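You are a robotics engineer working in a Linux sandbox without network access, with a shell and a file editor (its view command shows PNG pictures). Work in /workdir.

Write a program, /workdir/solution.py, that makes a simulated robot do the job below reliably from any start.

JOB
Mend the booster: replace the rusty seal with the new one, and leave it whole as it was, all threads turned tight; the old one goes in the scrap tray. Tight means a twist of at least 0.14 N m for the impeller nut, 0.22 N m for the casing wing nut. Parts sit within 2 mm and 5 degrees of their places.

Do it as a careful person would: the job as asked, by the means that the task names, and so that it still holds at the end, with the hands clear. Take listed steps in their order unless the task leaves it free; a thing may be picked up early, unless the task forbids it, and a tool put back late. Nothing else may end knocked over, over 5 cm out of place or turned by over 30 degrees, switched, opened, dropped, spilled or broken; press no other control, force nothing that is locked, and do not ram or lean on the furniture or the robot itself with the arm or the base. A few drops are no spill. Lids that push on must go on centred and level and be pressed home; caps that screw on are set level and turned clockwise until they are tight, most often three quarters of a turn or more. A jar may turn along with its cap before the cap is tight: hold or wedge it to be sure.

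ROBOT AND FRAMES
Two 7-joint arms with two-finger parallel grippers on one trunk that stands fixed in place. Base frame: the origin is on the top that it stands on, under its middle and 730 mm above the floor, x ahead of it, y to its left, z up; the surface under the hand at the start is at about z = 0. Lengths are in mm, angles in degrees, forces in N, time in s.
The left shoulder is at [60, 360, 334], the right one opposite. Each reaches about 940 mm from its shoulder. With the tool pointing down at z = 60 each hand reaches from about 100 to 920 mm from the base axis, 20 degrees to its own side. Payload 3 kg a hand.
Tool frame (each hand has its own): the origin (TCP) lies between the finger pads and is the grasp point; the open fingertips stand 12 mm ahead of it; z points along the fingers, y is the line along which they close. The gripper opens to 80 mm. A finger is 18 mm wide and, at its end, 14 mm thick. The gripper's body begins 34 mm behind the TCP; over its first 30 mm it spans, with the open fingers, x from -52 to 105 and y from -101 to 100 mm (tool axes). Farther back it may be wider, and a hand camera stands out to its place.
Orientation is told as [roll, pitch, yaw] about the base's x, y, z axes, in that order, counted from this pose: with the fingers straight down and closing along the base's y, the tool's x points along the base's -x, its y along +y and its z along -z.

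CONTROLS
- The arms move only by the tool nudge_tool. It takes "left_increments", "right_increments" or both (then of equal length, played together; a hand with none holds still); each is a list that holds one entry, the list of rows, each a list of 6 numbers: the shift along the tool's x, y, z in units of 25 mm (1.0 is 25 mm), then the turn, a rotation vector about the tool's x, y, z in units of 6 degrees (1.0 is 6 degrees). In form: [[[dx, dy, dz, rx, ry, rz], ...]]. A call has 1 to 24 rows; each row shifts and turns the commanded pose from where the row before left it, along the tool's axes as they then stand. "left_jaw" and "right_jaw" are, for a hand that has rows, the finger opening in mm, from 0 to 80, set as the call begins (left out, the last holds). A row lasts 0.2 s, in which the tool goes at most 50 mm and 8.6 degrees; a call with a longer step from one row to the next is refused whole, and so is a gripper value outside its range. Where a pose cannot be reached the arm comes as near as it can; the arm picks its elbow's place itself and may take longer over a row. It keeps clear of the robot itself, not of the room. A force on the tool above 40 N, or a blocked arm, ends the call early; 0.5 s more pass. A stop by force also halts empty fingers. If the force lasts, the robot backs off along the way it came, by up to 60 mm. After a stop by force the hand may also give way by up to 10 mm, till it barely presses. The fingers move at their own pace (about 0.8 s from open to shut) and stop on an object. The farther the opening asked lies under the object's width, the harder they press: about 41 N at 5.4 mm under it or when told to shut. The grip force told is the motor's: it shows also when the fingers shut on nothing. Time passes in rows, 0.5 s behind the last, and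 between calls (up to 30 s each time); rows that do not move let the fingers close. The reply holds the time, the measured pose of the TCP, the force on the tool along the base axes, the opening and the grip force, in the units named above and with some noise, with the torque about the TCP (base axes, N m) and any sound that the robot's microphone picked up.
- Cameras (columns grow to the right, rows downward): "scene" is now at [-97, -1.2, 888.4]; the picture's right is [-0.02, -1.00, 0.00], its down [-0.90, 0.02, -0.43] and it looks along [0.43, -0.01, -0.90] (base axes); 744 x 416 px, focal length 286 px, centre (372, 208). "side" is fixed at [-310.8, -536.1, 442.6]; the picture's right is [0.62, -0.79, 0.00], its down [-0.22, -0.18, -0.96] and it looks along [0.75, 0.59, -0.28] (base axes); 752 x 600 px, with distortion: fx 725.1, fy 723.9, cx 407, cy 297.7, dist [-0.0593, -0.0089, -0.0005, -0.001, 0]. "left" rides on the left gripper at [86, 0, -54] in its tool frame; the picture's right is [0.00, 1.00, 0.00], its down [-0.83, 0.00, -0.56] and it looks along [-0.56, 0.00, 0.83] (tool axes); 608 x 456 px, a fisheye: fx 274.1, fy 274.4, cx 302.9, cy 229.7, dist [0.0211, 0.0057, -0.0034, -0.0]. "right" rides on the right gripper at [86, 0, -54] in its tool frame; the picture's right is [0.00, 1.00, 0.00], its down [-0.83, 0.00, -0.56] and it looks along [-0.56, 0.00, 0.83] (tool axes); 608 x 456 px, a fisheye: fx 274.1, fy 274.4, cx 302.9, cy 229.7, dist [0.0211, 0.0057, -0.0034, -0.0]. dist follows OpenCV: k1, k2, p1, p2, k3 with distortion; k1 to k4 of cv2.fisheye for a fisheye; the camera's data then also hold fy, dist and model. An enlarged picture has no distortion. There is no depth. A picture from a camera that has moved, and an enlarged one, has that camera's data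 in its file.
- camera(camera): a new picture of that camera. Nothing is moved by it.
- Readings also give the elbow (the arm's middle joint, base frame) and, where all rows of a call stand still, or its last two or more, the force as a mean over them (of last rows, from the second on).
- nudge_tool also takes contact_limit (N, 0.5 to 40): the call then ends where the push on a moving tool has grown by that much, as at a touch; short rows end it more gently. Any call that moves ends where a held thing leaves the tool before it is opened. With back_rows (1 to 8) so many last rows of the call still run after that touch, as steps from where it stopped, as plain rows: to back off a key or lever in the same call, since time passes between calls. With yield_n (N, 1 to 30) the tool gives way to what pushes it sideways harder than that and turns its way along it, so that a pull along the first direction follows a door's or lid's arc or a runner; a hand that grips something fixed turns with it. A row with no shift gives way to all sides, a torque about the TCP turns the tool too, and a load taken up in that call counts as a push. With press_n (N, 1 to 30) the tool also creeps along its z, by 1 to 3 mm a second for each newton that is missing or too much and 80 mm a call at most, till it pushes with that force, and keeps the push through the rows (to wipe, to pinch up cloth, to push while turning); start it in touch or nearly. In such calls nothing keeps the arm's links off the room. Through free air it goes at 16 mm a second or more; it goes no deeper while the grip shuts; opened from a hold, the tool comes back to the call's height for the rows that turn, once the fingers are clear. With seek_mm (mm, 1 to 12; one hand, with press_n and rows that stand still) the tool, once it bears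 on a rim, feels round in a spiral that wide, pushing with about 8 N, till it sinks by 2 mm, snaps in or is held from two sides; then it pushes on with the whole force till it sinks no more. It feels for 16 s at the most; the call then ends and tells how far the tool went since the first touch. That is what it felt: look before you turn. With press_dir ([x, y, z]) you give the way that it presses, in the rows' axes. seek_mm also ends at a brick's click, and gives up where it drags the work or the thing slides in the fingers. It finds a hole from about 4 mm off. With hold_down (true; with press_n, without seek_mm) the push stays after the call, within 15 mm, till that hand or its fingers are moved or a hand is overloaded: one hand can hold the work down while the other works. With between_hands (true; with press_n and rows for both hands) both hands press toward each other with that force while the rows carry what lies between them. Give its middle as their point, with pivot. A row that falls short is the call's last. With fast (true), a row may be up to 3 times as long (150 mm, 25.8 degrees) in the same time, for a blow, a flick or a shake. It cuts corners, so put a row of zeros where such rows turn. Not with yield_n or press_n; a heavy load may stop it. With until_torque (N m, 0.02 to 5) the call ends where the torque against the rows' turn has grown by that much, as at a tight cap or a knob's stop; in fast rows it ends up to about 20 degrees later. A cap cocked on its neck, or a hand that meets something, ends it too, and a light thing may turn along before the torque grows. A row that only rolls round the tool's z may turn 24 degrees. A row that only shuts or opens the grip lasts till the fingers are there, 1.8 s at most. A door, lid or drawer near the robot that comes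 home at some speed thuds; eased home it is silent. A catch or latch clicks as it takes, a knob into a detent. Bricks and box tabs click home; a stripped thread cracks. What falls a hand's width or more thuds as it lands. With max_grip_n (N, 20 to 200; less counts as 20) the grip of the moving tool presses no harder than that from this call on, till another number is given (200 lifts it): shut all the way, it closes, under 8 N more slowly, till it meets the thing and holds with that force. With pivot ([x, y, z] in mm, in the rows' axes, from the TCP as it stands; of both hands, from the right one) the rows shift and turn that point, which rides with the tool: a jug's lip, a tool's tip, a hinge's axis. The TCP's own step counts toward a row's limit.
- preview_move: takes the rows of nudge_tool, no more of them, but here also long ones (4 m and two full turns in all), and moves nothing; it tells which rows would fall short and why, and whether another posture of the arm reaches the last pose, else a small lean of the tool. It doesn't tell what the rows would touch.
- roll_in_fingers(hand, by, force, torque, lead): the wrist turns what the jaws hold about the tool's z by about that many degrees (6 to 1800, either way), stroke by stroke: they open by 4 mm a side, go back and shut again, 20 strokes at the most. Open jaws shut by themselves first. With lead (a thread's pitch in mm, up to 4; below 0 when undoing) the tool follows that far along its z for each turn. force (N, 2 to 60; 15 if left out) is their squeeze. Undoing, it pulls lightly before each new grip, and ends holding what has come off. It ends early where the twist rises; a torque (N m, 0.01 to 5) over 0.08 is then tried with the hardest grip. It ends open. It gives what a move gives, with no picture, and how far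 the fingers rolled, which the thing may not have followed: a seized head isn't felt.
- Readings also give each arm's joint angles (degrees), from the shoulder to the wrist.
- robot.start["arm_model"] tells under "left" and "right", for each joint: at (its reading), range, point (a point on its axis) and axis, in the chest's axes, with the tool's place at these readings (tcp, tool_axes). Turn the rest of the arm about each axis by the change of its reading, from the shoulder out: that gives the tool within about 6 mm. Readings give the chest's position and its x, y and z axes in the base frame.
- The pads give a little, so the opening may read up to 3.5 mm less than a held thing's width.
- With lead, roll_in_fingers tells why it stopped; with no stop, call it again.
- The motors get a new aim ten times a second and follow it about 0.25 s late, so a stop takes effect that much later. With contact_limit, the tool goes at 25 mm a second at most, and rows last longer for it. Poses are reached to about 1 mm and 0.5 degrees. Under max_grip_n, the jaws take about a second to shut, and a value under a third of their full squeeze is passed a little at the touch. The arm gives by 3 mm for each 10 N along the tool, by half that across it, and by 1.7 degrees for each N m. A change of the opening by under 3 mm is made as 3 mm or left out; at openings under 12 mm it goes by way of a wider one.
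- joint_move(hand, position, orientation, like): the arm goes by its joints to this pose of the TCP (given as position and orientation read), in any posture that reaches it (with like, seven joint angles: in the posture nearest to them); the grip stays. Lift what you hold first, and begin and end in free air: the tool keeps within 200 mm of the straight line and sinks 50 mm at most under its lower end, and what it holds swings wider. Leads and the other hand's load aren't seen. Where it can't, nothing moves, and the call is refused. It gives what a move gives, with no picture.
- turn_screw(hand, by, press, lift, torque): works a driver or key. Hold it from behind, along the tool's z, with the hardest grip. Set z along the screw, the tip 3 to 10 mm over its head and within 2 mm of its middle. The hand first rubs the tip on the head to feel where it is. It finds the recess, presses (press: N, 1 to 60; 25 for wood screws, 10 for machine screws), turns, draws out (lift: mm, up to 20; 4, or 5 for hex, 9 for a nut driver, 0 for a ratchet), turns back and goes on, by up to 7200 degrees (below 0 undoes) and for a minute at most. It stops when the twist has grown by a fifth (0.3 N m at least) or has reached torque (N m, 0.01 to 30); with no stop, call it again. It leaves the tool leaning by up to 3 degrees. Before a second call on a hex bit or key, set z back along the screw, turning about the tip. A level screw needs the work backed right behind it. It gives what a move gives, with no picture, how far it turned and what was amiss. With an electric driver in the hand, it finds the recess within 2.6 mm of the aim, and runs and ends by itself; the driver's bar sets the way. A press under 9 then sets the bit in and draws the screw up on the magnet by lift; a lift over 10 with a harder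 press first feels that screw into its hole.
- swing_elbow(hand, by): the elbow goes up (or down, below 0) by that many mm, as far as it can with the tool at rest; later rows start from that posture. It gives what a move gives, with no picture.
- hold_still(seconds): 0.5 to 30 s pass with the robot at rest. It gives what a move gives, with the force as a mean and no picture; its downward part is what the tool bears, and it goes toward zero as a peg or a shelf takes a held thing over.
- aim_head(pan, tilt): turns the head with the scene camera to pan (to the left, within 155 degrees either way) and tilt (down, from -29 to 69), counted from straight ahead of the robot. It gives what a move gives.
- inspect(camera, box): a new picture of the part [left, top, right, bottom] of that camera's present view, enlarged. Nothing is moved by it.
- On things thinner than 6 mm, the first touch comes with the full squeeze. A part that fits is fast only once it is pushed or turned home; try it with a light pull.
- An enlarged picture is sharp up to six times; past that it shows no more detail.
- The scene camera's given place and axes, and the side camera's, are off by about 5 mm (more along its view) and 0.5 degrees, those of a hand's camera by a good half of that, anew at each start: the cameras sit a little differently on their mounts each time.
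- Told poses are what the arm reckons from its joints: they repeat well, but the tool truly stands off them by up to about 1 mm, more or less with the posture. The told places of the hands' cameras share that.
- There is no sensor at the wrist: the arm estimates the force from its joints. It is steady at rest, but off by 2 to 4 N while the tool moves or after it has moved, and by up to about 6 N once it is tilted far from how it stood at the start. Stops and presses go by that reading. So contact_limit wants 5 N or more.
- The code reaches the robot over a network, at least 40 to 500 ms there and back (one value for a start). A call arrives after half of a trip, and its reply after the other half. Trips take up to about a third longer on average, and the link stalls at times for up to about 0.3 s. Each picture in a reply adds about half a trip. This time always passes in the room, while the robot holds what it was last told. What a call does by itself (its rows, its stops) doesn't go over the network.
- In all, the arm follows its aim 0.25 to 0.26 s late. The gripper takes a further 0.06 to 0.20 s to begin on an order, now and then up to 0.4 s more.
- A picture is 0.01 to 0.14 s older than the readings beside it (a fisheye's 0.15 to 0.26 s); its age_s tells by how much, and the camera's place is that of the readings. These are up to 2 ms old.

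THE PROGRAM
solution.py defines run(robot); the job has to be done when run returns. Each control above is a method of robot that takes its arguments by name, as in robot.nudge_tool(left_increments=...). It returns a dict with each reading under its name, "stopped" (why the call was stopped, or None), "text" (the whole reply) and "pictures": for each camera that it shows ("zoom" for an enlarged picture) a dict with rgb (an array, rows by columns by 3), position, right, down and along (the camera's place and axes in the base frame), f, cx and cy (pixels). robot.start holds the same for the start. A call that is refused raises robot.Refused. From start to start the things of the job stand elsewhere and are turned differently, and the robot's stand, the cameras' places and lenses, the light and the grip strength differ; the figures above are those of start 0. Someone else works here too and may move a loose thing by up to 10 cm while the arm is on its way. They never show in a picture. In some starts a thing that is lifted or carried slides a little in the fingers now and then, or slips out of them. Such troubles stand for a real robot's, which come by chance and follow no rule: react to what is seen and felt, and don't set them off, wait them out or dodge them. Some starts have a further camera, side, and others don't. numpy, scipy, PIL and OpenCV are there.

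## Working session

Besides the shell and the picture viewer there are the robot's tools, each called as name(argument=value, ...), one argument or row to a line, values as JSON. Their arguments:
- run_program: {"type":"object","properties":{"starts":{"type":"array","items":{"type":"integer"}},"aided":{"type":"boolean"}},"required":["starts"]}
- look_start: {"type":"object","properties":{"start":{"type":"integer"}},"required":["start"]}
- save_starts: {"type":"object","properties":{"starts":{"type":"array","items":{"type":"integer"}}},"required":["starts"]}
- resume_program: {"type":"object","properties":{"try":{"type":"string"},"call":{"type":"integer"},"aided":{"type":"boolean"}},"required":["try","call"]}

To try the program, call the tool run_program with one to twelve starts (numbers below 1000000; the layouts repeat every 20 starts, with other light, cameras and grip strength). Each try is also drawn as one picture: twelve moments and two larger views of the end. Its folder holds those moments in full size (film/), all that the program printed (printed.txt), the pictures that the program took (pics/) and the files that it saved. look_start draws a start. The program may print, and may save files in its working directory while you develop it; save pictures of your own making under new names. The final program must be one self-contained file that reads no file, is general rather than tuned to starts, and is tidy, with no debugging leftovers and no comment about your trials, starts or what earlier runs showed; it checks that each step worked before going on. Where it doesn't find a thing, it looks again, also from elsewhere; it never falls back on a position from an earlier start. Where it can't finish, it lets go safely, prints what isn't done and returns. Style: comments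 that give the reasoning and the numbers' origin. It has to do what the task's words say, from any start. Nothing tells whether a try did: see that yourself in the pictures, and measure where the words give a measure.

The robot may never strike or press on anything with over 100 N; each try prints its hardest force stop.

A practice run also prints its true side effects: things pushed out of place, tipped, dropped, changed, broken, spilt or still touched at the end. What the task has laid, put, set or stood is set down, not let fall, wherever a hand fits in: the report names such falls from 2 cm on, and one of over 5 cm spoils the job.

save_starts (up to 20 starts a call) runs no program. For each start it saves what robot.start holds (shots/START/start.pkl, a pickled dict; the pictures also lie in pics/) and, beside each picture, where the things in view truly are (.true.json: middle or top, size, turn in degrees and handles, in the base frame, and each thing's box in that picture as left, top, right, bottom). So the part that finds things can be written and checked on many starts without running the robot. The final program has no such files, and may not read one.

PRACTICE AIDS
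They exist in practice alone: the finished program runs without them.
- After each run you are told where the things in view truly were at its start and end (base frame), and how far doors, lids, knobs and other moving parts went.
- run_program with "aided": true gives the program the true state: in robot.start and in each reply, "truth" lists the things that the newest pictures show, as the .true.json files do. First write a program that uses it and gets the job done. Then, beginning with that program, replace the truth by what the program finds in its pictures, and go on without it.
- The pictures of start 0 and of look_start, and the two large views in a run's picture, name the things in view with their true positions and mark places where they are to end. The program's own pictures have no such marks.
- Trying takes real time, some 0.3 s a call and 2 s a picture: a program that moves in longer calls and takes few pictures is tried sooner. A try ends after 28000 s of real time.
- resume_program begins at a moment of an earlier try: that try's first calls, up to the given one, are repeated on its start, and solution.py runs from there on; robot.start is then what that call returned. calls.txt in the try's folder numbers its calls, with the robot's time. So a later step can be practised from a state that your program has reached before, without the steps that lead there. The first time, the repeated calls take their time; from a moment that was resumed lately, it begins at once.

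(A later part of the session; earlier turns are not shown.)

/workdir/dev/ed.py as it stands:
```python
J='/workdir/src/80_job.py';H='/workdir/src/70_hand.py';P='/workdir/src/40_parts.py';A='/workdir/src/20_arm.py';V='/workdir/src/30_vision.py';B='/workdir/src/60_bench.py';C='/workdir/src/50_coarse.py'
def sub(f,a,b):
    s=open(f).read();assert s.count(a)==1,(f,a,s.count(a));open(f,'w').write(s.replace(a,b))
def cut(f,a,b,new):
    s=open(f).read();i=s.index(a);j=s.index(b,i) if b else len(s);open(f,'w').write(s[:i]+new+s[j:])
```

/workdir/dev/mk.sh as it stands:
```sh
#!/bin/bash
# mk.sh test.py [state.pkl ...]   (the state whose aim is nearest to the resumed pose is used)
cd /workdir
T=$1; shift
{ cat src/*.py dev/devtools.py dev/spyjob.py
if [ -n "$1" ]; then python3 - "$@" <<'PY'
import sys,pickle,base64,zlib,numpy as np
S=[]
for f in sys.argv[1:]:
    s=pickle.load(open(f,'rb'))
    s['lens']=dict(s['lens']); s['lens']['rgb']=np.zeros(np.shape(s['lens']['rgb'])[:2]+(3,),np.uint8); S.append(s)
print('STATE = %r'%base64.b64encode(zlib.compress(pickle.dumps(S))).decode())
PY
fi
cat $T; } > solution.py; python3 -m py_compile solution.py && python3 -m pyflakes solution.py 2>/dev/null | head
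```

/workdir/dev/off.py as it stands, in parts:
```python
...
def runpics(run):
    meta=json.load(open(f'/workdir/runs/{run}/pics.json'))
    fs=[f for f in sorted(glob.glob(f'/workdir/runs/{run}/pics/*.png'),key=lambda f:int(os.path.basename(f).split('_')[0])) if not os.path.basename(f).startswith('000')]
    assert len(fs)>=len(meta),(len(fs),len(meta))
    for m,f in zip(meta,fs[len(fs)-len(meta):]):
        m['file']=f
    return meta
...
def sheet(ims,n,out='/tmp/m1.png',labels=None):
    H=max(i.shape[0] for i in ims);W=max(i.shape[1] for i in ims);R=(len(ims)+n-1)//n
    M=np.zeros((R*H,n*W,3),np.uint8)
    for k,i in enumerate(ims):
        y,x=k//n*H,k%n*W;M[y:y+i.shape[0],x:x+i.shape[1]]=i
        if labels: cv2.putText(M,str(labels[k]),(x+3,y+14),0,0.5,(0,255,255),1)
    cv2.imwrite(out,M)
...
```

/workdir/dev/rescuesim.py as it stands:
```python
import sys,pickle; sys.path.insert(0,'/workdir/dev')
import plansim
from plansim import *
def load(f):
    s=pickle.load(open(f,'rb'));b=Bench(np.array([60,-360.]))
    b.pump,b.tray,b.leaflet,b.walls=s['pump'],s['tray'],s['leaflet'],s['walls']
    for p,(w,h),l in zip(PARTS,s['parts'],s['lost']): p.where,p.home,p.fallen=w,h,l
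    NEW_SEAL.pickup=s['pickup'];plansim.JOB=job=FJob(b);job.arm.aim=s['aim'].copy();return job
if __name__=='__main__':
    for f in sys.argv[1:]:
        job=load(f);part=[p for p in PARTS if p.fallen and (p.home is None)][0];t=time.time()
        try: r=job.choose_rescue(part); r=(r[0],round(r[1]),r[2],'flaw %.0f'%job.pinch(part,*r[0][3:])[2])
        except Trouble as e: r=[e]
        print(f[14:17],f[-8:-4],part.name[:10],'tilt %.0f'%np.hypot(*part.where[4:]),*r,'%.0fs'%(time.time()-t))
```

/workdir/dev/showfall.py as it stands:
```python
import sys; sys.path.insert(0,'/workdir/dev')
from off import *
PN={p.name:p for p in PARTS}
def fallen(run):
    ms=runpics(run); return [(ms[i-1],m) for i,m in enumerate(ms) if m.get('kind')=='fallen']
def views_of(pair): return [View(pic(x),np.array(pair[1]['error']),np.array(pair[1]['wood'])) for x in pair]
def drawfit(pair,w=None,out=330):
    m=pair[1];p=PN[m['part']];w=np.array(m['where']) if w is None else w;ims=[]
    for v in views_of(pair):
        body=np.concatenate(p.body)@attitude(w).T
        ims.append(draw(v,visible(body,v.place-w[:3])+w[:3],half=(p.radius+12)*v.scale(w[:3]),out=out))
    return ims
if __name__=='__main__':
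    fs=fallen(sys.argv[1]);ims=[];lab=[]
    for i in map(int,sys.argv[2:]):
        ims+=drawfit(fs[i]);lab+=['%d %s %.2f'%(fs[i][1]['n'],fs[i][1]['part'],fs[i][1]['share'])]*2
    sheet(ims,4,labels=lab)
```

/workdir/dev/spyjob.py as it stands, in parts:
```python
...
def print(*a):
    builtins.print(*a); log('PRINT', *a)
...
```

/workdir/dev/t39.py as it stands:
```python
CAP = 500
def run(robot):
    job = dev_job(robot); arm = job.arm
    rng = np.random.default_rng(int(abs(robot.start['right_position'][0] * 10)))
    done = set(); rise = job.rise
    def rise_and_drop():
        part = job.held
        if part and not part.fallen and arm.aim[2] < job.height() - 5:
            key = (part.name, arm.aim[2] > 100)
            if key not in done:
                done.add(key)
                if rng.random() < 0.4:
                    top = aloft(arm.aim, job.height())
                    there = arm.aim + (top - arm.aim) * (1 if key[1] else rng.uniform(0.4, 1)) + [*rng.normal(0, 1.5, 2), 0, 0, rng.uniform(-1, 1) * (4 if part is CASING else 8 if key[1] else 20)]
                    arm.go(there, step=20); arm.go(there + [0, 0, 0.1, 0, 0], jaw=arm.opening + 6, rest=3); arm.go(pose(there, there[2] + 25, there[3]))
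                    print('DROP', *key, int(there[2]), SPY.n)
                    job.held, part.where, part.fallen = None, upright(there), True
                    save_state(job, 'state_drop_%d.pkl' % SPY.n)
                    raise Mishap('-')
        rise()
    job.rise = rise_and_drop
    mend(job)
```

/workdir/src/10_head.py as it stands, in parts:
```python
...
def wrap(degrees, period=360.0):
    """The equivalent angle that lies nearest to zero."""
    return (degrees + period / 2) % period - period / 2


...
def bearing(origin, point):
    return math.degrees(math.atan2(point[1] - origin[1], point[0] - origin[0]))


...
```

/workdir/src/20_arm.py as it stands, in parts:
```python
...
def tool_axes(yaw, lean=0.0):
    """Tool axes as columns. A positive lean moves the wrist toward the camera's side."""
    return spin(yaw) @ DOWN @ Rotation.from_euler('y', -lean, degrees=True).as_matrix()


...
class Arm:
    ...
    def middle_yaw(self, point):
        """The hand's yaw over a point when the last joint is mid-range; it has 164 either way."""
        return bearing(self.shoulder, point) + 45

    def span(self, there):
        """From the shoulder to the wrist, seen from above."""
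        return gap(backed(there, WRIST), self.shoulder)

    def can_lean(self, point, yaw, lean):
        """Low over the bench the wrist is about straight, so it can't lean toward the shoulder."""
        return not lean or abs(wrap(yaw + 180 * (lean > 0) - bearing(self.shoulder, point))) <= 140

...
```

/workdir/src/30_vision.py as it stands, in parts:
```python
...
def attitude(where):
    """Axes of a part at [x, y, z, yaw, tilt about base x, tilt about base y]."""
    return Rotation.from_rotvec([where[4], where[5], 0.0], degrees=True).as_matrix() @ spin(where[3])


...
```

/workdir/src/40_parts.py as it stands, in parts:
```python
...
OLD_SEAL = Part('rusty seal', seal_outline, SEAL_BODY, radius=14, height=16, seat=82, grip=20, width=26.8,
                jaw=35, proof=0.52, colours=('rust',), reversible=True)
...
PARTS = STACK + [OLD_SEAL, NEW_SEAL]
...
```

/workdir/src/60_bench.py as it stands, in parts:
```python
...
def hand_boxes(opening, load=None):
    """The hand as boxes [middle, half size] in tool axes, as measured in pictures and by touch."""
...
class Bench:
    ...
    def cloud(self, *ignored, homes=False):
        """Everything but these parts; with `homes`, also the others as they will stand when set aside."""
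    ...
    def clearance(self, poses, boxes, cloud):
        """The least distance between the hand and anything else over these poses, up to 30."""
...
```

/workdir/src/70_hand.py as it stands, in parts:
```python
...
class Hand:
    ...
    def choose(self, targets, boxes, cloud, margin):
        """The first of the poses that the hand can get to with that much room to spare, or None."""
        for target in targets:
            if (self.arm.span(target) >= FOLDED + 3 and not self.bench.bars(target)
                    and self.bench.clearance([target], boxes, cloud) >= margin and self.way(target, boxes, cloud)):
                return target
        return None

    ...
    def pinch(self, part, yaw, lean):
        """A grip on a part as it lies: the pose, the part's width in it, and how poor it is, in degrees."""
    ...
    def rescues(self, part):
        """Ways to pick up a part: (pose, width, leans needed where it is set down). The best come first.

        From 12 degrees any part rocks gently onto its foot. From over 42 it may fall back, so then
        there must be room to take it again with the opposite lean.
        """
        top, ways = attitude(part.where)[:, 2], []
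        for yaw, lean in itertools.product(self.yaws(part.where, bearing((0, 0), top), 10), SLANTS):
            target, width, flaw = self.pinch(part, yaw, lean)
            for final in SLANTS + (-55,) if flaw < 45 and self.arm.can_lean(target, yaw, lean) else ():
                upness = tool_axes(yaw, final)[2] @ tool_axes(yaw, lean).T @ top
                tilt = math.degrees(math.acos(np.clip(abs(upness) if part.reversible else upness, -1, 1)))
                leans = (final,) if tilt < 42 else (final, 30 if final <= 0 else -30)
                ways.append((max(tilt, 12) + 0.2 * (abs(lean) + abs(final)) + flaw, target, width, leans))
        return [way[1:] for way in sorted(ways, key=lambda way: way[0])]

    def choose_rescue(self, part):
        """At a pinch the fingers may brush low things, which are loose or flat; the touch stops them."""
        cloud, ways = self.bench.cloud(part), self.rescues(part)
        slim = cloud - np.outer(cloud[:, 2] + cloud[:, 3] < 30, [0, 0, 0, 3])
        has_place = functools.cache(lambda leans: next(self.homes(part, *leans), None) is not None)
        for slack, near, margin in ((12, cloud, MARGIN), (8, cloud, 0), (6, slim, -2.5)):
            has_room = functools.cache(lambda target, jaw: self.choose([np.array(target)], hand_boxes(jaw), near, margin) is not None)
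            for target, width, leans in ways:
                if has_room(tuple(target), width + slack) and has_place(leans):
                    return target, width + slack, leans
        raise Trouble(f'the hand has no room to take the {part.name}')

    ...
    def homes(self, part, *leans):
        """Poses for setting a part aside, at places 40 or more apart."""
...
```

```bash
cd /workdir; cat > /tmp/a.py <<'E'
import sys; sys.path.insert(0,'/workdir/dev')
from rescuesim import *
for f in ('runs/040_start379/state_hold_1156.pkl','runs/040_start362/state_hold_1009.pkl','runs/040_start362/state_hold_904.pkl'):
    job=load(f);part=[p for p in PARTS if p.fallen and (p.home is None)][0]
    y=bearing((0,0),attitude(part.where)[:,2])+180
    for lean in SLANTS+(24,):
        t,w,fl=job.pinch(part,y,lean);print(lean,t,'%.0f'%fl,job.arm.can_lean(t,y,lean),'%.0f'%job.bench.clearance([t],hand_boxes(28),job.bench.cloud(part)),'%.0f'%job.arm.span(t),'%.0f'%wrap(y-job.arm.middle_yaw(t)))
for f in ('runs/040_start371/state_hold_302.pkl','runs/039_start346/state_hold_531.pkl'):
    job=load(f);part=[p for p in PARTS if p.fallen and (p.home is None)][0];R=[];cl=job.bench.cloud(part)
    for y in range(-180,180,5):
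        for lean in SLANTS+(24,8,-8,-55):
            t,w,fl=job.pinch(part,y,lean)
            R.append((round(job.bench.clearance([t],hand_boxes(w+6),cl),1),y,lean,round(fl),bool(job.arm.can_lean(t,y,lean)),round(job.arm.span(t)),round(wrap(y-job.arm.middle_yaw(t)))))
    print(sorted(R)[::-1][:8]);print(sorted([r for r in R if r[4] and r[5]>308 and r[3]<45])[::-1][:5])
E
python3 /tmp/a.py | sed 's/np.float64//g'
```

```text
0 [ 428.11 -209.25   24.32  349.28    0.  ] 9 True 9 398 -78
15 [ 424.48 -208.56   24.08  349.28   15.  ] 10 False 15 351 -78
30 [ 421.77 -208.05   24.09  349.28   30.  ] 14 False 6 311 -79
35 [ 420.94 -207.89   24.39  349.28   35.  ] 15 False 5 300 -79
-15 [ 431.59 -209.91   23.49  349.28  -15.  ] 8 True 8 447 -78
-30 [ 433.49 -210.27   22.39  349.28  -30.  ] 6 True 8 493 -78
-45 [ 435.61 -210.67   20.64  349.28  -45.  ] 5 True 8 534 -77
24 [ 423.1  -208.3    23.87  349.28   24.  ] 12 False 9 327 -78
0 [ 359.89 -251.93   23.72   63.17    0.  ] 6 True 10 319 -2
15 [ 358.35 -254.99   23.53   63.17   15.  ] 7 True 16 280 -1
30 [ 357.3  -257.06   23.02   63.17   30.  ] 9 True 19 251 -1
35 [ 356.95 -257.75   23.4    63.17   35.  ] 10 True 19 243 -1
-15 [ 361.37 -249.     22.99   63.17  -15.  ] 5 True 6 362 -2
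-30 [ 362.23 -247.31   22.03   63.17  -30.  ] 4 True 4 405 -2
-45 [ 363.21 -245.37   20.42   63.17  -45.  ] 4 True -5 443 -3
24 [ 357.76 -256.15   23.27   63.17   24.  ] 8 True 18 261 -1
0 [ 425.22 -280.05   27.4    42.14    0.  ] 100 True 28 374 -15
15 [ 422.27 -282.72   28.88   42.14   15.  ] 100 False 30 325 -15
30 [ 418.37 -286.25   30.22   42.14   30.  ] 100 False 30 282 -14
35 [ 417.31 -287.21   30.17   42.14   35.  ] 100 False 28 269 -14
-15 [ 427.41 -278.07   25.05   42.14  -15.  ] 43 True 14 424 -15
-30 [ 429.33 -276.34   23.81   42.14  -30.  ] 14 True -4 472 -16
-45 [ 431.46 -274.41   21.97   42.14  -45.  ] 12 True -14 514 -16
24 [ 420.32 -284.48   29.15   42.14   24.  ] 100 False 30 298 -15
[((-3.5), 65, 35, 12, False, 294, -28), ((-3.5), 65, 30, 12, False, 309, -28), ((-3.5), 65, 24, 12, False, 328, -28), ((-3.5), 60, 35, 7, False, 291, -33), ((-3.5), 60, 30, 7, False, 307, -33), ((-3.5), 60, 24, 7, False, 326, -33), ((-3.5), 55, 35, 5, False, 288, -38), ((-3.5), 55, 30, 5, False, 305, -38)]
[((-3.5), -30, -30, 11, True, 440, -123), ((-5.0), -25, -30, 11, True, 448, -118), ((-6.2), -25, -8, 11, True, 416, -118), ((-6.2), -25, -15, 11, True, 425, -118), ((-6.4), -20, -30, 6, True, 456, -113)]
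[((16.9), 45, 35, 101, False, 186, -40), ((16.1), 40, 35, 101, False, 185, -45), ((15.2), 35, 35, 99, False, 186, -50), ((14.6), 95, 30, 99, True, 269, 11), ((13.9), 30, 35, 100, False, 188, -56), ((13.1), 50, 35, 100, False, 189, -35), ((11.5), 50, 30, 100, False, 206, -35), ((11.1), 90, 30, 100, True, 260, 6)]
[((-3.9), -35, -45, 2, True, 386, -119), ((-5.0), -25, -45, 1, True, 406, -109), ((-5.0), -30, -45, 3, True, 396, -114), ((-5.0), -35, -30, 2, True, 360, -120), ((-5.0), -40, -15, 1, True, 331, -125)]
```

```bash
cd /workdir; python3 - <<'E'
import sys; sys.path.insert(0,'dev')
from ed import *
sub(H,"(6, slim, -2.5)","(6, slim, -4.5)")
sub(H,"""                leans = (final,) if tilt < 42 else (final, 30 if final <= 0 else -30)
                ways.append((max(tilt, 12) + 0.2""","""                leans = (final,) if tilt < 42 else (final, 30 if final <= 0 else -45)
                ways.append((np.interp(tilt, (12, 42, 43, 180), (12, 42, 80, 150)) + 0.2""")
E
python3 dev/showfall.py 040_start369 0 1
```

```text
(no output)
```

View /tmp/m1.png

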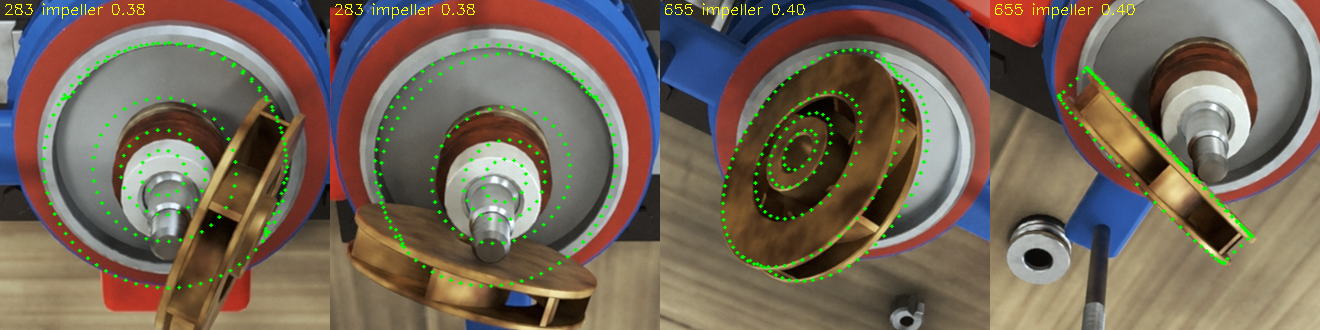

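```bash
cd /workdir
bash dev/mk.sh dev/t39.py
```

```text
(no output)
```

run_program(
  starts=[360,361,362,365,366,368,371,373,379],
  aided=true,
)

```text
start 360: the program ran to its end; ended at 728 s after 393 calls; force stops 0; side effects: none; picture: runs/041_start360/film.png
truly, at the start (base frame, mm): new seal middle [329.0, 146.0, 8.0], turned -34.0 degrees; blue booster casing middle [294.0, 40.0, 116.0], turned -90.0 degrees; impeller nut middle [305.0, 40.0, 125.0], turned -90.0 degrees; casing wing nut middle [305.0, 98.0, 137.0], turned -90.0 degrees; casing wing nut middle [305.0, -18.0, 137.0], turned -90.0 degrees; scrap tray top [281.0, -105.0, 4.0], turned 35.0 degrees; booster pump leaflet middle [537.0, 45.0, 133.0], turned -99.0 degrees; scrap tray middle [281.0, -105.0, 13.0], turned 35.0 degrees
truly, at the end (base frame, mm): new seal middle [329.0, 146.0, 8.0], turned -34.0 degrees; closed pump impeller middle [179.0, -46.0, 6.0], turned -8.0 degrees; blue booster casing middle [416.0, -266.0, 34.0], turned -20.0 degrees; impeller nut middle [449.0, -375.0, 7.0], turned 80.0 degrees; casing wing nut middle [390.0, -419.0, 10.0], turned 40.0 degrees; casing wing nut middle [570.0, -314.0, 10.0], turned 40.0 degrees; rusty seal middle [305.0, 41.0, 119.0], turned -90.0 degrees; scrap tray top [281.0, -105.0, 4.0], turned 35.0 degrees; booster pump leaflet middle [537.0, 45.0, 133.0], turned -99.0 degrees; scrap tray middle [281.0, -105.0, 13.0], turned 35.0 degrees
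DROP left wing nut True 164 86
Trying again: -.
DROP right wing nut True 164 167
Trying again: -.
DROP impeller nut True 164 276
Trying again: -.
DROP rusty seal True 170 377
Trying again: -.
Stopped: the hand has no room to take the rusty seal. Not done: scrap the rusty seal, put on the new seal, put on the spacer, put on the impeller, put on the impeller nut, put on the casing, put on the right wing nut, put on the left wing nut, tighten the right wing nut, tighten the left wing nut

start 361: the program ran to its end; ended at 1585 s after 1046 calls; force stops 1, the hardest at 40 N; side effects: none; picture: runs/041_start361/film.png
truly, at the start (base frame, mm): new seal middle [380.0, -133.0, 8.0], turned 30.0 degrees; blue booster casing middle [293.0, -10.0, 116.0], turned -90.0 degrees; casing wing nut middle [305.0, 48.0, 137.0], turned -90.0 degrees; casing wing nut middle [305.0, -68.0, 137.0], turned -90.0 degrees; scrap tray top [285.0, -210.0, 4.0], turned -90.0 degrees; booster pump leaflet middle [581.0, 29.0, 133.0], turned -96.0 degrees; cream cooling fan middle [425.0, -635.0, 10.0], turned -90.0 degrees
truly, at the end (base frame, mm): new seal middle [305.0, -10.0, 90.0], turned -11.0 degrees; closed pump impeller middle [305.0, -10.0, 113.0], turned -84.0 degrees; blue booster casing middle [294.0, -10.0, 116.0], turned -90.0 degrees; impeller nut middle [305.0, -10.0, 125.0], turned 146.0 degrees; casing wing nut middle [305.0, 48.0, 137.0], turned 59.0 degrees; casing wing nut middle [305.0, -68.0, 137.0], turned -113.0 degrees; rusty seal middle [285.0, -212.0, 12.0], turned -1.0 degrees; scrap tray top [285.0, -210.0, 4.0], turned -90.0 degrees; booster pump leaflet middle [581.0, 29.0, 133.0], turned -96.0 degrees; scrap tray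 middle [285.0, -210.0, 13.0], turned -90.0 degrees
DROP casing True 212 182
Trying again: -.
DROP impeller nut True 164 258
Trying again: -.
salvage impeller nut tilt 90 lean 0 (35, -45) 334
salvage impeller nut tilt 90 lean 30 (-55,) 375
DROP impeller True 164 478
Trying again: -.
DROP impeller False 132 662
Trying again: -.
The booster is mended.

start 362: the program ran to its end; ended at 600 s after 396 calls; force stops 1, the hardest at 46 N; side effects: none; picture: runs/041_start362/film.png
truly, at the start (base frame, mm): new seal middle [169.0, 206.0, 8.0], turned 99.0 degrees; blue booster casing middle [293.0, 40.0, 116.0], turned -90.0 degrees; impeller nut middle [305.0, 40.0, 125.0], turned -90.0 degrees; casing wing nut middle [305.0, 98.0, 137.0], turned -90.0 degrees; casing wing nut middle [305.0, -18.0, 137.0], turned -90.0 degrees; scrap tray top [285.0, -160.0, 4.0], turned -90.0 degrees; booster pump leaflet middle [586.0, -82.0, 133.0], turned -85.0 degrees
truly, at the end (base frame, mm): new seal middle [169.0, 206.0, 8.0], turned 99.0 degrees; blue booster casing middle [293.0, 40.0, 116.0], turned -90.0 degrees; impeller nut middle [305.0, 40.0, 125.0], turned -90.0 degrees; casing wing nut middle [180.0, -14.0, 10.0], turned -147.0 degrees; casing wing nut middle [216.0, 182.0, 6.0], turned 19.0 degrees; scrap tray top [285.0, -160.0, 4.0], turned -90.0 degrees
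DROP right wing nut True 164 154
Trying again: -.
salvage right wing nut tilt 118 lean 0 (-55, 30) 234
salvage right wing nut tilt 95 lean 0 (-55, 30) 269
salvage right wing nut tilt 119 lean 0 (-55, 30) 333
Stopped: there is no free place for the right wing nut. Not done: take off the right wing nut, take off the casing, take off the impeller nut, take off the impeller, take off the spacer, scrap the rusty seal, put on the new seal, put on the spacer, put on the impeller, put on the impeller nut, put on the casing, put on the right wing nut, put on the left wing nut, tighten the right wing nut, tighten the left wing nut

start 365: the program ran to its end; ended at 1984 s after 1117 calls; force stops 0; side effects: none; picture: runs/041_start365/film.png
truly, at the start (base frame, mm): new seal middle [183.0, 200.0, 8.0], turned 169.0 degrees; blue booster casing middle [243.0, 90.0, 116.0], turned -90.0 degrees; impeller nut middle [255.0, 90.0, 125.0], turned -90.0 degrees; casing wing nut middle [255.0, 148.0, 137.0], turned -90.0 degrees; casing wing nut middle [255.0, 32.0, 137.0], turned -90.0 degrees; scrap tray top [303.0, -55.0, 4.0], turned 18.0 degrees; booster pump leaflet middle [527.0, 169.0, 133.0], turned -82.0 degrees; scrap tray middle [303.0, -55.0, 13.0], turned 18.0 degrees
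truly, at the end (base frame, mm): new seal middle [255.0, 90.0, 90.0], turned 161.0 degrees; closed pump impeller middle [255.0, 90.0, 113.0], turned -67.0 degrees; blue booster casing middle [244.0, 90.0, 116.0], turned -91.0 degrees; impeller nut middle [255.0, 90.0, 125.0], turned -139.0 degrees; casing wing nut middle [255.0, 148.0, 137.0], turned 72.0 degrees; casing wing nut middle [255.0, 32.0, 137.0], turned -91.0 degrees; rusty seal middle [305.0, -56.0, 12.0], turned -75.0 degrees; scrap tray top [303.0, -55.0, 4.0], turned 18.0 degrees; booster pump leaflet middle [527.0, 169.0, 133.0], turned -82.0 degrees; scrap tray middle [303.0, -55.0, 13.0], turned 18.0 degrees
Trying again: the casing slipped out of the fingers.
DROP casing True 212 187
Trying again: -.
Trying again: the casing slipped out of the fingers.
DROP spacer True 164 331
Trying again: -.
DROP new seal False 156 449
Trying again: -.
Trying again: the new seal slipped out of the fingers.
DROP impeller False 162 640
Trying again: -.
DROP impeller nut False 125 698
Trying again: -.
salvage impeller nut tilt 0 lean 0 (0,) 729
DROP left wing nut False 83 987
Trying again: -.
The booster is mended.

start 366: the program ran to its end; ended at 1259 s after 880 calls; force stops 0; side effects: none; picture: runs/041_start366/film.png
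truly, at the start (base frame, mm): new seal middle [276.0, 75.0, 8.0], turned 51.0 degrees; blue booster casing middle [293.0, -60.0, 116.0], turned -90.0 degrees; impeller nut middle [305.0, -60.0, 125.0], turned -90.0 degrees; casing wing nut middle [305.0, -2.0, 137.0], turned -90.0 degrees; casing wing nut middle [305.0, -118.0, 137.0], turned -90.0 degrees; scrap tray top [188.0, -80.0, 4.0], turned 82.0 degrees; booster pump leaflet middle [596.0, 4.0, 133.0], turned -90.0 degrees
truly, at the end (base frame, mm): new seal middle [561.0, -375.0, 14.0], turned -155.0 degrees; white seal spacer middle [390.0, -360.0, 5.0], turned -110.0 degrees; closed pump impeller middle [494.0, -330.0, 6.0], turned -84.0 degrees; blue booster casing middle [399.0, -264.0, 34.0], turned -30.0 degrees; impeller nut middle [451.0, -373.0, 7.0], turned -70.0 degrees; casing wing nut middle [390.0, -420.0, 10.0], turned -173.0 degrees; casing wing nut middle [585.0, -286.0, 10.0], turned -110.0 degrees; rusty seal middle [198.0, -81.0, 12.0], turned -159.0 degrees; scrap tray top [188.0, -80.0, 4.0], turned 82.0 degrees; scrap tray middle [188.0, -80.0, 13.0], turned 82.0 degrees; booster pump leaflet middle [596.0, 4.0, 133.0], turned -90.0 degrees
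Trying again: the impeller slipped out of the fingers.
DROP new seal False 152 362
Trying again: -.
Trying again: the new seal has slid in the fingers.
Trying again: the new seal slipped out of the fingers.
Stopped: DEV CAP. Not done: put on the new seal, put on the spacer, put on the impeller, put on the impeller nut, put on the casing, put on the right wing nut, put on the left wing nut, tighten the right wing nut, tighten the left wing nut

start 368: the program ran to its end; ended at 660 s after 320 calls; force stops 0; side effects: none; picture: runs/041_start368/film.png
truly, at the start (base frame, mm): new seal middle [146.0, -10.0, 8.0], turned 149.0 degrees; blue booster casing middle [293.0, 40.0, 116.0], turned -90.0 degrees; impeller nut middle [305.0, 40.0, 125.0], turned -90.0 degrees; casing wing nut middle [305.0, 98.0, 137.0], turned -90.0 degrees; casing wing nut middle [305.0, -18.0, 137.0], turned -90.0 degrees; scrap tray top [327.0, -103.0, 4.0], turned 70.0 degrees; booster pump leaflet middle [584.0, 97.0, 133.0], turned -83.0 degrees
truly, at the end (base frame, mm): new seal middle [146.0, -10.0, 8.0], turned 149.0 degrees; white seal spacer middle [435.0, -120.0, 5.0], turned -120.0 degrees; closed pump impeller middle [210.0, -74.0, 6.0], turned -140.0 degrees; blue booster casing middle [414.0, -265.0, 34.0], turned -29.0 degrees; impeller nut middle [450.0, -75.0, 7.0], turned -120.0 degrees; casing wing nut middle [390.0, -360.0, 10.0], turned -158.0 degrees; casing wing nut middle [526.0, -194.0, 10.0], turned -109.0 degrees; rusty seal middle [304.0, 41.0, 121.0], turned -92.0 degrees; scrap tray top [327.0, -103.0, 4.0], turned 70.0 degrees; scrap tray middle [327.0, -103.0, 13.0], turned 70.0 degrees; booster pump leaflet middle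 [584.0, 97.0, 133.0], turned -83.0 degrees
DROP rusty seal True 170 307
Trying again: -.
Stopped: the hand has no room to take the rusty seal. Not done: scrap the rusty seal, put on the new seal, put on the spacer, put on the impeller, put on the impeller nut, put on the casing, put on the right wing nut, put on the left wing nut, tighten the right wing nut, tighten the left wing nut

start 371: the program ran to its end; ended at 359 s after 192 calls; force stops 0; side effects: none; picture: runs/041_start371/film.png
truly, at the start (base frame, mm): new seal middle [138.0, -4.0, 8.0], turned 173.0 degrees; blue booster casing middle [293.0, 40.0, 116.0], turned -90.0 degrees; casing wing nut middle [305.0, 98.0, 137.0], turned -90.0 degrees; casing wing nut middle [305.0, -18.0, 137.0], turned -90.0 degrees; scrap tray top [256.0, -85.0, 4.0], turned -173.0 degrees; booster pump leaflet middle [503.0, -89.0, 133.0], turned -92.0 degrees
truly, at the end (base frame, mm): new seal middle [138.0, -4.0, 8.0], turned 173.0 degrees; blue booster casing middle [293.0, 40.0, 116.0], turned -90.0 degrees; impeller nut middle [305.0, 40.0, 125.0], turned -90.0 degrees; casing wing nut middle [390.0, 180.0, 10.0], turned -31.0 degrees; casing wing nut middle [395.0, -59.0, 10.0], turned -61.0 degrees; scrap tray top [256.0, -85.0, 4.0], turned -173.0 degrees; booster pump leaflet middle [503.0, -89.0, 133.0], turned -92.0 degrees; scrap tray middle [256.0, -85.0, 13.0], turned -173.0 degrees
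DROP right wing nut True 164 148
Trying again: -.
Stopped: the hand has no room to take the right wing nut. Not done: take off the right wing nut, take off the casing, take off the impeller nut, take off the impeller, take off the spacer, scrap the rusty seal, put on the new seal, put on the spacer, put on the impeller, put on the impeller nut, put on the casing, put on the right wing nut, put on the left wing nut, tighten the right wing nut, tighten the left wing nut

start 373: the program ran to its end; ended at 752 s after 386 calls; force stops 0; side effects: none; picture: runs/041_start373/film.png
truly, at the start (base frame, mm): new seal middle [240.0, 118.0, 8.0], turned -117.0 degrees; closed pump impeller middle [255.0, -10.0, 113.0], turned -90.0 degrees; blue booster casing middle [243.0, -10.0, 116.0], turned -90.0 degrees; impeller nut middle [255.0, -10.0, 125.0], turned -90.0 degrees; casing wing nut middle [255.0, 48.0, 137.0], turned -90.0 degrees; casing wing nut middle [255.0, -68.0, 137.0], turned -90.0 degrees; scrap tray top [279.0, -159.0, 4.0], turned 53.0 degrees; booster pump leaflet middle [528.0, -110.0, 133.0], turned -91.0 degrees; scrap tray middle [279.0, -159.0, 13.0], turned 53.0 degrees
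truly, at the end (base frame, mm): new seal middle [240.0, 118.0, 8.0], turned -117.0 degrees; white seal spacer middle [376.0, -225.0, 5.0], turned -172.0 degrees; closed pump impeller middle [135.0, 60.0, 6.0], turned -169.0 degrees; blue booster casing middle [383.0, -414.0, 34.0], turned -40.0 degrees; impeller nut middle [390.0, 151.0, 7.0], turned -50.0 degrees; casing wing nut middle [240.0, 180.0, 10.0], turned 121.0 degrees; casing wing nut middle [330.0, 195.0, 10.0], turned -71.0 degrees; rusty seal middle [255.0, -12.0, 124.0], turned -91.0 degrees; scrap tray top [279.0, -159.0, 4.0], turned 53.0 degrees; scrap tray middle [279.0, -159.0, 13.0], turned 53.0 degrees; booster pump leaflet middle [528.0, -110.0, 133.0], turned -91.0 degrees
DROP left wing nut True 164 84
Trying again: -.
DROP impeller True 164 284
Trying again: -.
DROP spacer True 164 329
Trying again: -.
DROP rusty seal True 170 372
Trying again: -.
Stopped: the hand has no room to take the rusty seal. Not done: scrap the rusty seal, put on the new seal, put on the spacer, put on the impeller, put on the impeller nut, put on the casing, put on the right wing nut, put on the left wing nut, tighten the right wing nut, tighten the left wing nut

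start 379: the program ran to its end; ended at 652 s after 418 calls; force stops 0; side effects: none; picture: runs/041_start379/film.png
truly, at the start (base frame, mm): new seal middle [406.0, 152.0, 8.0], turned -45.0 degrees; blue booster casing middle [293.0, 40.0, 116.0], turned -90.0 degrees; impeller nut middle [305.0, 40.0, 125.0], turned -90.0 degrees; casing wing nut middle [305.0, 98.0, 137.0], turned -90.0 degrees; casing wing nut middle [305.0, -18.0, 137.0], turned -90.0 degrees; scrap tray top [339.0, -108.0, 4.0], turned 69.0 degrees; booster pump leaflet middle [563.0, 102.0, 133.0], turned -96.0 degrees
truly, at the end (base frame, mm): new seal middle [406.0, 152.0, 8.0], turned -45.0 degrees; white seal spacer middle [427.0, 11.0, 5.0], turned 23.0 degrees; closed pump impeller middle [210.0, -75.0, 6.0], turned -100.0 degrees; blue booster casing middle [414.0, -265.0, 34.0], turned -30.0 degrees; impeller nut middle [540.0, -255.0, 7.0], turned -100.0 degrees; casing wing nut middle [510.0, -329.0, 10.0], turned -101.0 degrees; casing wing nut middle [391.0, -360.0, 10.0], turned 51.0 degrees; rusty seal middle [305.0, 40.0, 90.0], turned -90.0 degrees; scrap tray top [339.0, -108.0, 4.0], turned 69.0 degrees; booster pump leaflet middle [563.0, 102.0, 133.0], turned -96.0 degrees; scrap tray middle [339.0, -108.0, 13.0], turned 69.0 degrees
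DROP right wing nut True 164 143
Trying again: -.
DROP spacer True 164 310
Trying again: -.
Stopped: the hand has no room to take the spacer. Not done: take off the spacer, scrap the rusty seal, put on the new seal, put on the spacer, put on the impeller, put on the impeller nut, put on the casing, put on the right wing nut, put on the left wing nut, tighten the right wing nut, tighten the left wing nut
```

```bash
cd /workdir; cat > /tmp/a.py <<'E'
import sys; sys.path.insert(0,'/workdir/dev')
from rescuesim import *
last=lambda r:max(glob.glob('runs/%s/state_hold*'%r),key=lambda f:int(f.split('_')[-1][:-4]))
job=load(last('041_start360'));part=OLD_SEAL;print(part.where,len(job.rescues(part)))
for w in job.rescues(part)[:3]: print(w,job.bench.clearance([w[0]],hand_boxes(40),job.bench.cloud(part)),job.choose([w[0]],hand_boxes(40),job.bench.cloud(part),6),next(job.homes(part,*w[2]),None))
for f in ('runs/040_start371/state_hold_302.pkl','runs/039_start346/state_hold_531.pkl',last('041_start371'),last('041_start379')):
    job=load(f);part=[p for p in PARTS if p.fallen and (p.home is None)][0];R=[];cl=job.bench.cloud(part)
    for y in range(-180,180,5):
        for lean in SLANTS+(24,8,-8):
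            t,w,fl=job.pinch(part,y,lean)
            if fl<45 and job.arm.can_lean(t,y,lean) and abs(wrap(y-job.arm.middle_yaw(t)))<155:
              for sh in (-27,-14,0,14,27):
                u=t+[*(tool_axes(y)[:,1]*sh),0,0]
                if job.arm.span(u)>308: R.append((round(job.bench.clearance([u],hand_boxes(w+6+2*abs(sh)),cl),1),y,lean,sh,round(fl)))
    print(sorted(R)[::-1][:5],max(r for r in R if r[3]==0))
E
python3 /tmp/a.py | sed 's/np.float64//g'; python3 dev/fstat.py '041_start36[1256]' | grep -e 'new seal' -e casing; grep -e BARE -e HOLD -e 'passed its' runs/041_start362/log.txt | cut -c1-110 | tail -22
```

```text
[303.97  39.62 111.29  -1.11  -9.09   5.88] 1368
(array([304.78,  40.86, 124.45, 247.09,   0.  ]), (28.20670068426375), (0,)) -6.0 None [ 345. -180.   20.  -30.    0.]
(array([304.78,  40.86, 124.45,  67.09,   0.  ]), (28.206700684263694), (0,)) -6.0 None [ 345. -180.   20.  -30.    0.]
(array([304.78,  40.86, 124.45,  47.09,   0.  ]), (28.207057796060752), (0,)) -6.0 None [ 345. -180.   20.  -30.    0.]
[((-3.5), 135, 15, 27, 1), ((-3.5), 135, 8, 27, 1), ((-3.5), 130, 24, 27, 12), ((-3.5), 130, 15, 27, 12), ((-3.5), 130, 8, 27, 12)] ((-3.5), -30, -30, 0, 11)
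[((-3.9), -35, -45, 0, 2), ((-4.1), -40, -30, -14, 2), ((-4.1), -40, -30, -27, 2), ((-4.1), -45, -15, -14, 8), ((-5.0), -25, -45, 0, 1)] ((-3.9), -35, -45, 0, 2)
[((-11.7), 145, -30, 27, 2), ((-11.7), -35, 30, -27, 2), ((-11.9), -35, 24, -27, 2), ((-12.1), -40, 35, -27, 3), ((-12.6), -30, 15, -27, 10)] ((-14.0), 155, 0, 0, 3)
[((-5.0), 140, -15, 27, 1), ((-5.9), 0, 0, -27, 1), ((-7.0), 5, 0, -27, 2), ((-7.0), 0, 8, -27, 1), ((-7.2), -175, -30, 27, 2)] ((-10.0), 175, -30, 0, 1)
365 1 new seal 0.90 tilt 1/0 err [ 0.  1. -0.] g [ 6. -0.  2.]
365 2 new seal 0.86 tilt 6/0 err [-0. -0.  1.] g [-6.  8.  2.]
366 1 new seal 0.88 tilt 3/0 err [-1.  0. -0.] g [-3. -1.  2.]
366 3 new seal 0.50 tilt 92/90 err [ 1. -0. -0.] g [ 3.  3. -4.]
366 4 new seal 0.47 tilt 106/90 err [  3.  -0. -10.] g [ 0. -2. -4.]
new seal 16 [(0.37, '366', 5), (0.37, '366', 0), (0.35, '366', 10), (0.33, '366', 2), (0.31, '366', 16)]
BARE [180. -15.   0.] True
BARE [ 450. -375.    0.] True
BARE [ 450. -375.    0.] True
HOLD right wing nut [198.39 -72.85  24.65  70.1    0.  ] 27.96 (-55, 30)
BARE [225. 195.   0.] True
  #252 t426 nudge r 1 jaw=0.0 [199.0, -73.1, 28.1] [-0.1, 0.0, 70.3] F [0.4, -0.6, -0.2] Mz 0.2 op 0.0 g 23.4 
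HOLD right wing nut [202.17 -67.78  20.16  40.14   0.  ] 29.49 (-55, 30)
BARE [225. 195.   0.] True
HOLD right wing nut [213.73 186.94  25.17 110.66   0.  ] 27.95 (-55, 30)
BARE [225. 195.   0.] False
```

```bash
cd /workdir; cat > /tmp/a.py <<'E'
import sys; sys.path.insert(0,'/workdir/dev')
from showfall import *
ims=drawfit(fallen('041_start366')[3],out=300)
m=[m for m in runpics('041_start361') if m.get('kind')=='held' and 'wing' in m['part']][0]
ims.append(cv2.resize(cv2.imread(m['file']),(300,300),interpolation=cv2.INTER_AREA))
a=cv2.imread('start0/pics/000_right.png');ims.append(cv2.resize(a[240:400,360:520],(300,300),interpolation=cv2.INTER_CUBIC))
sheet(ims,4)
E
python3 /tmp/a.py
```

```text
(no output)
```

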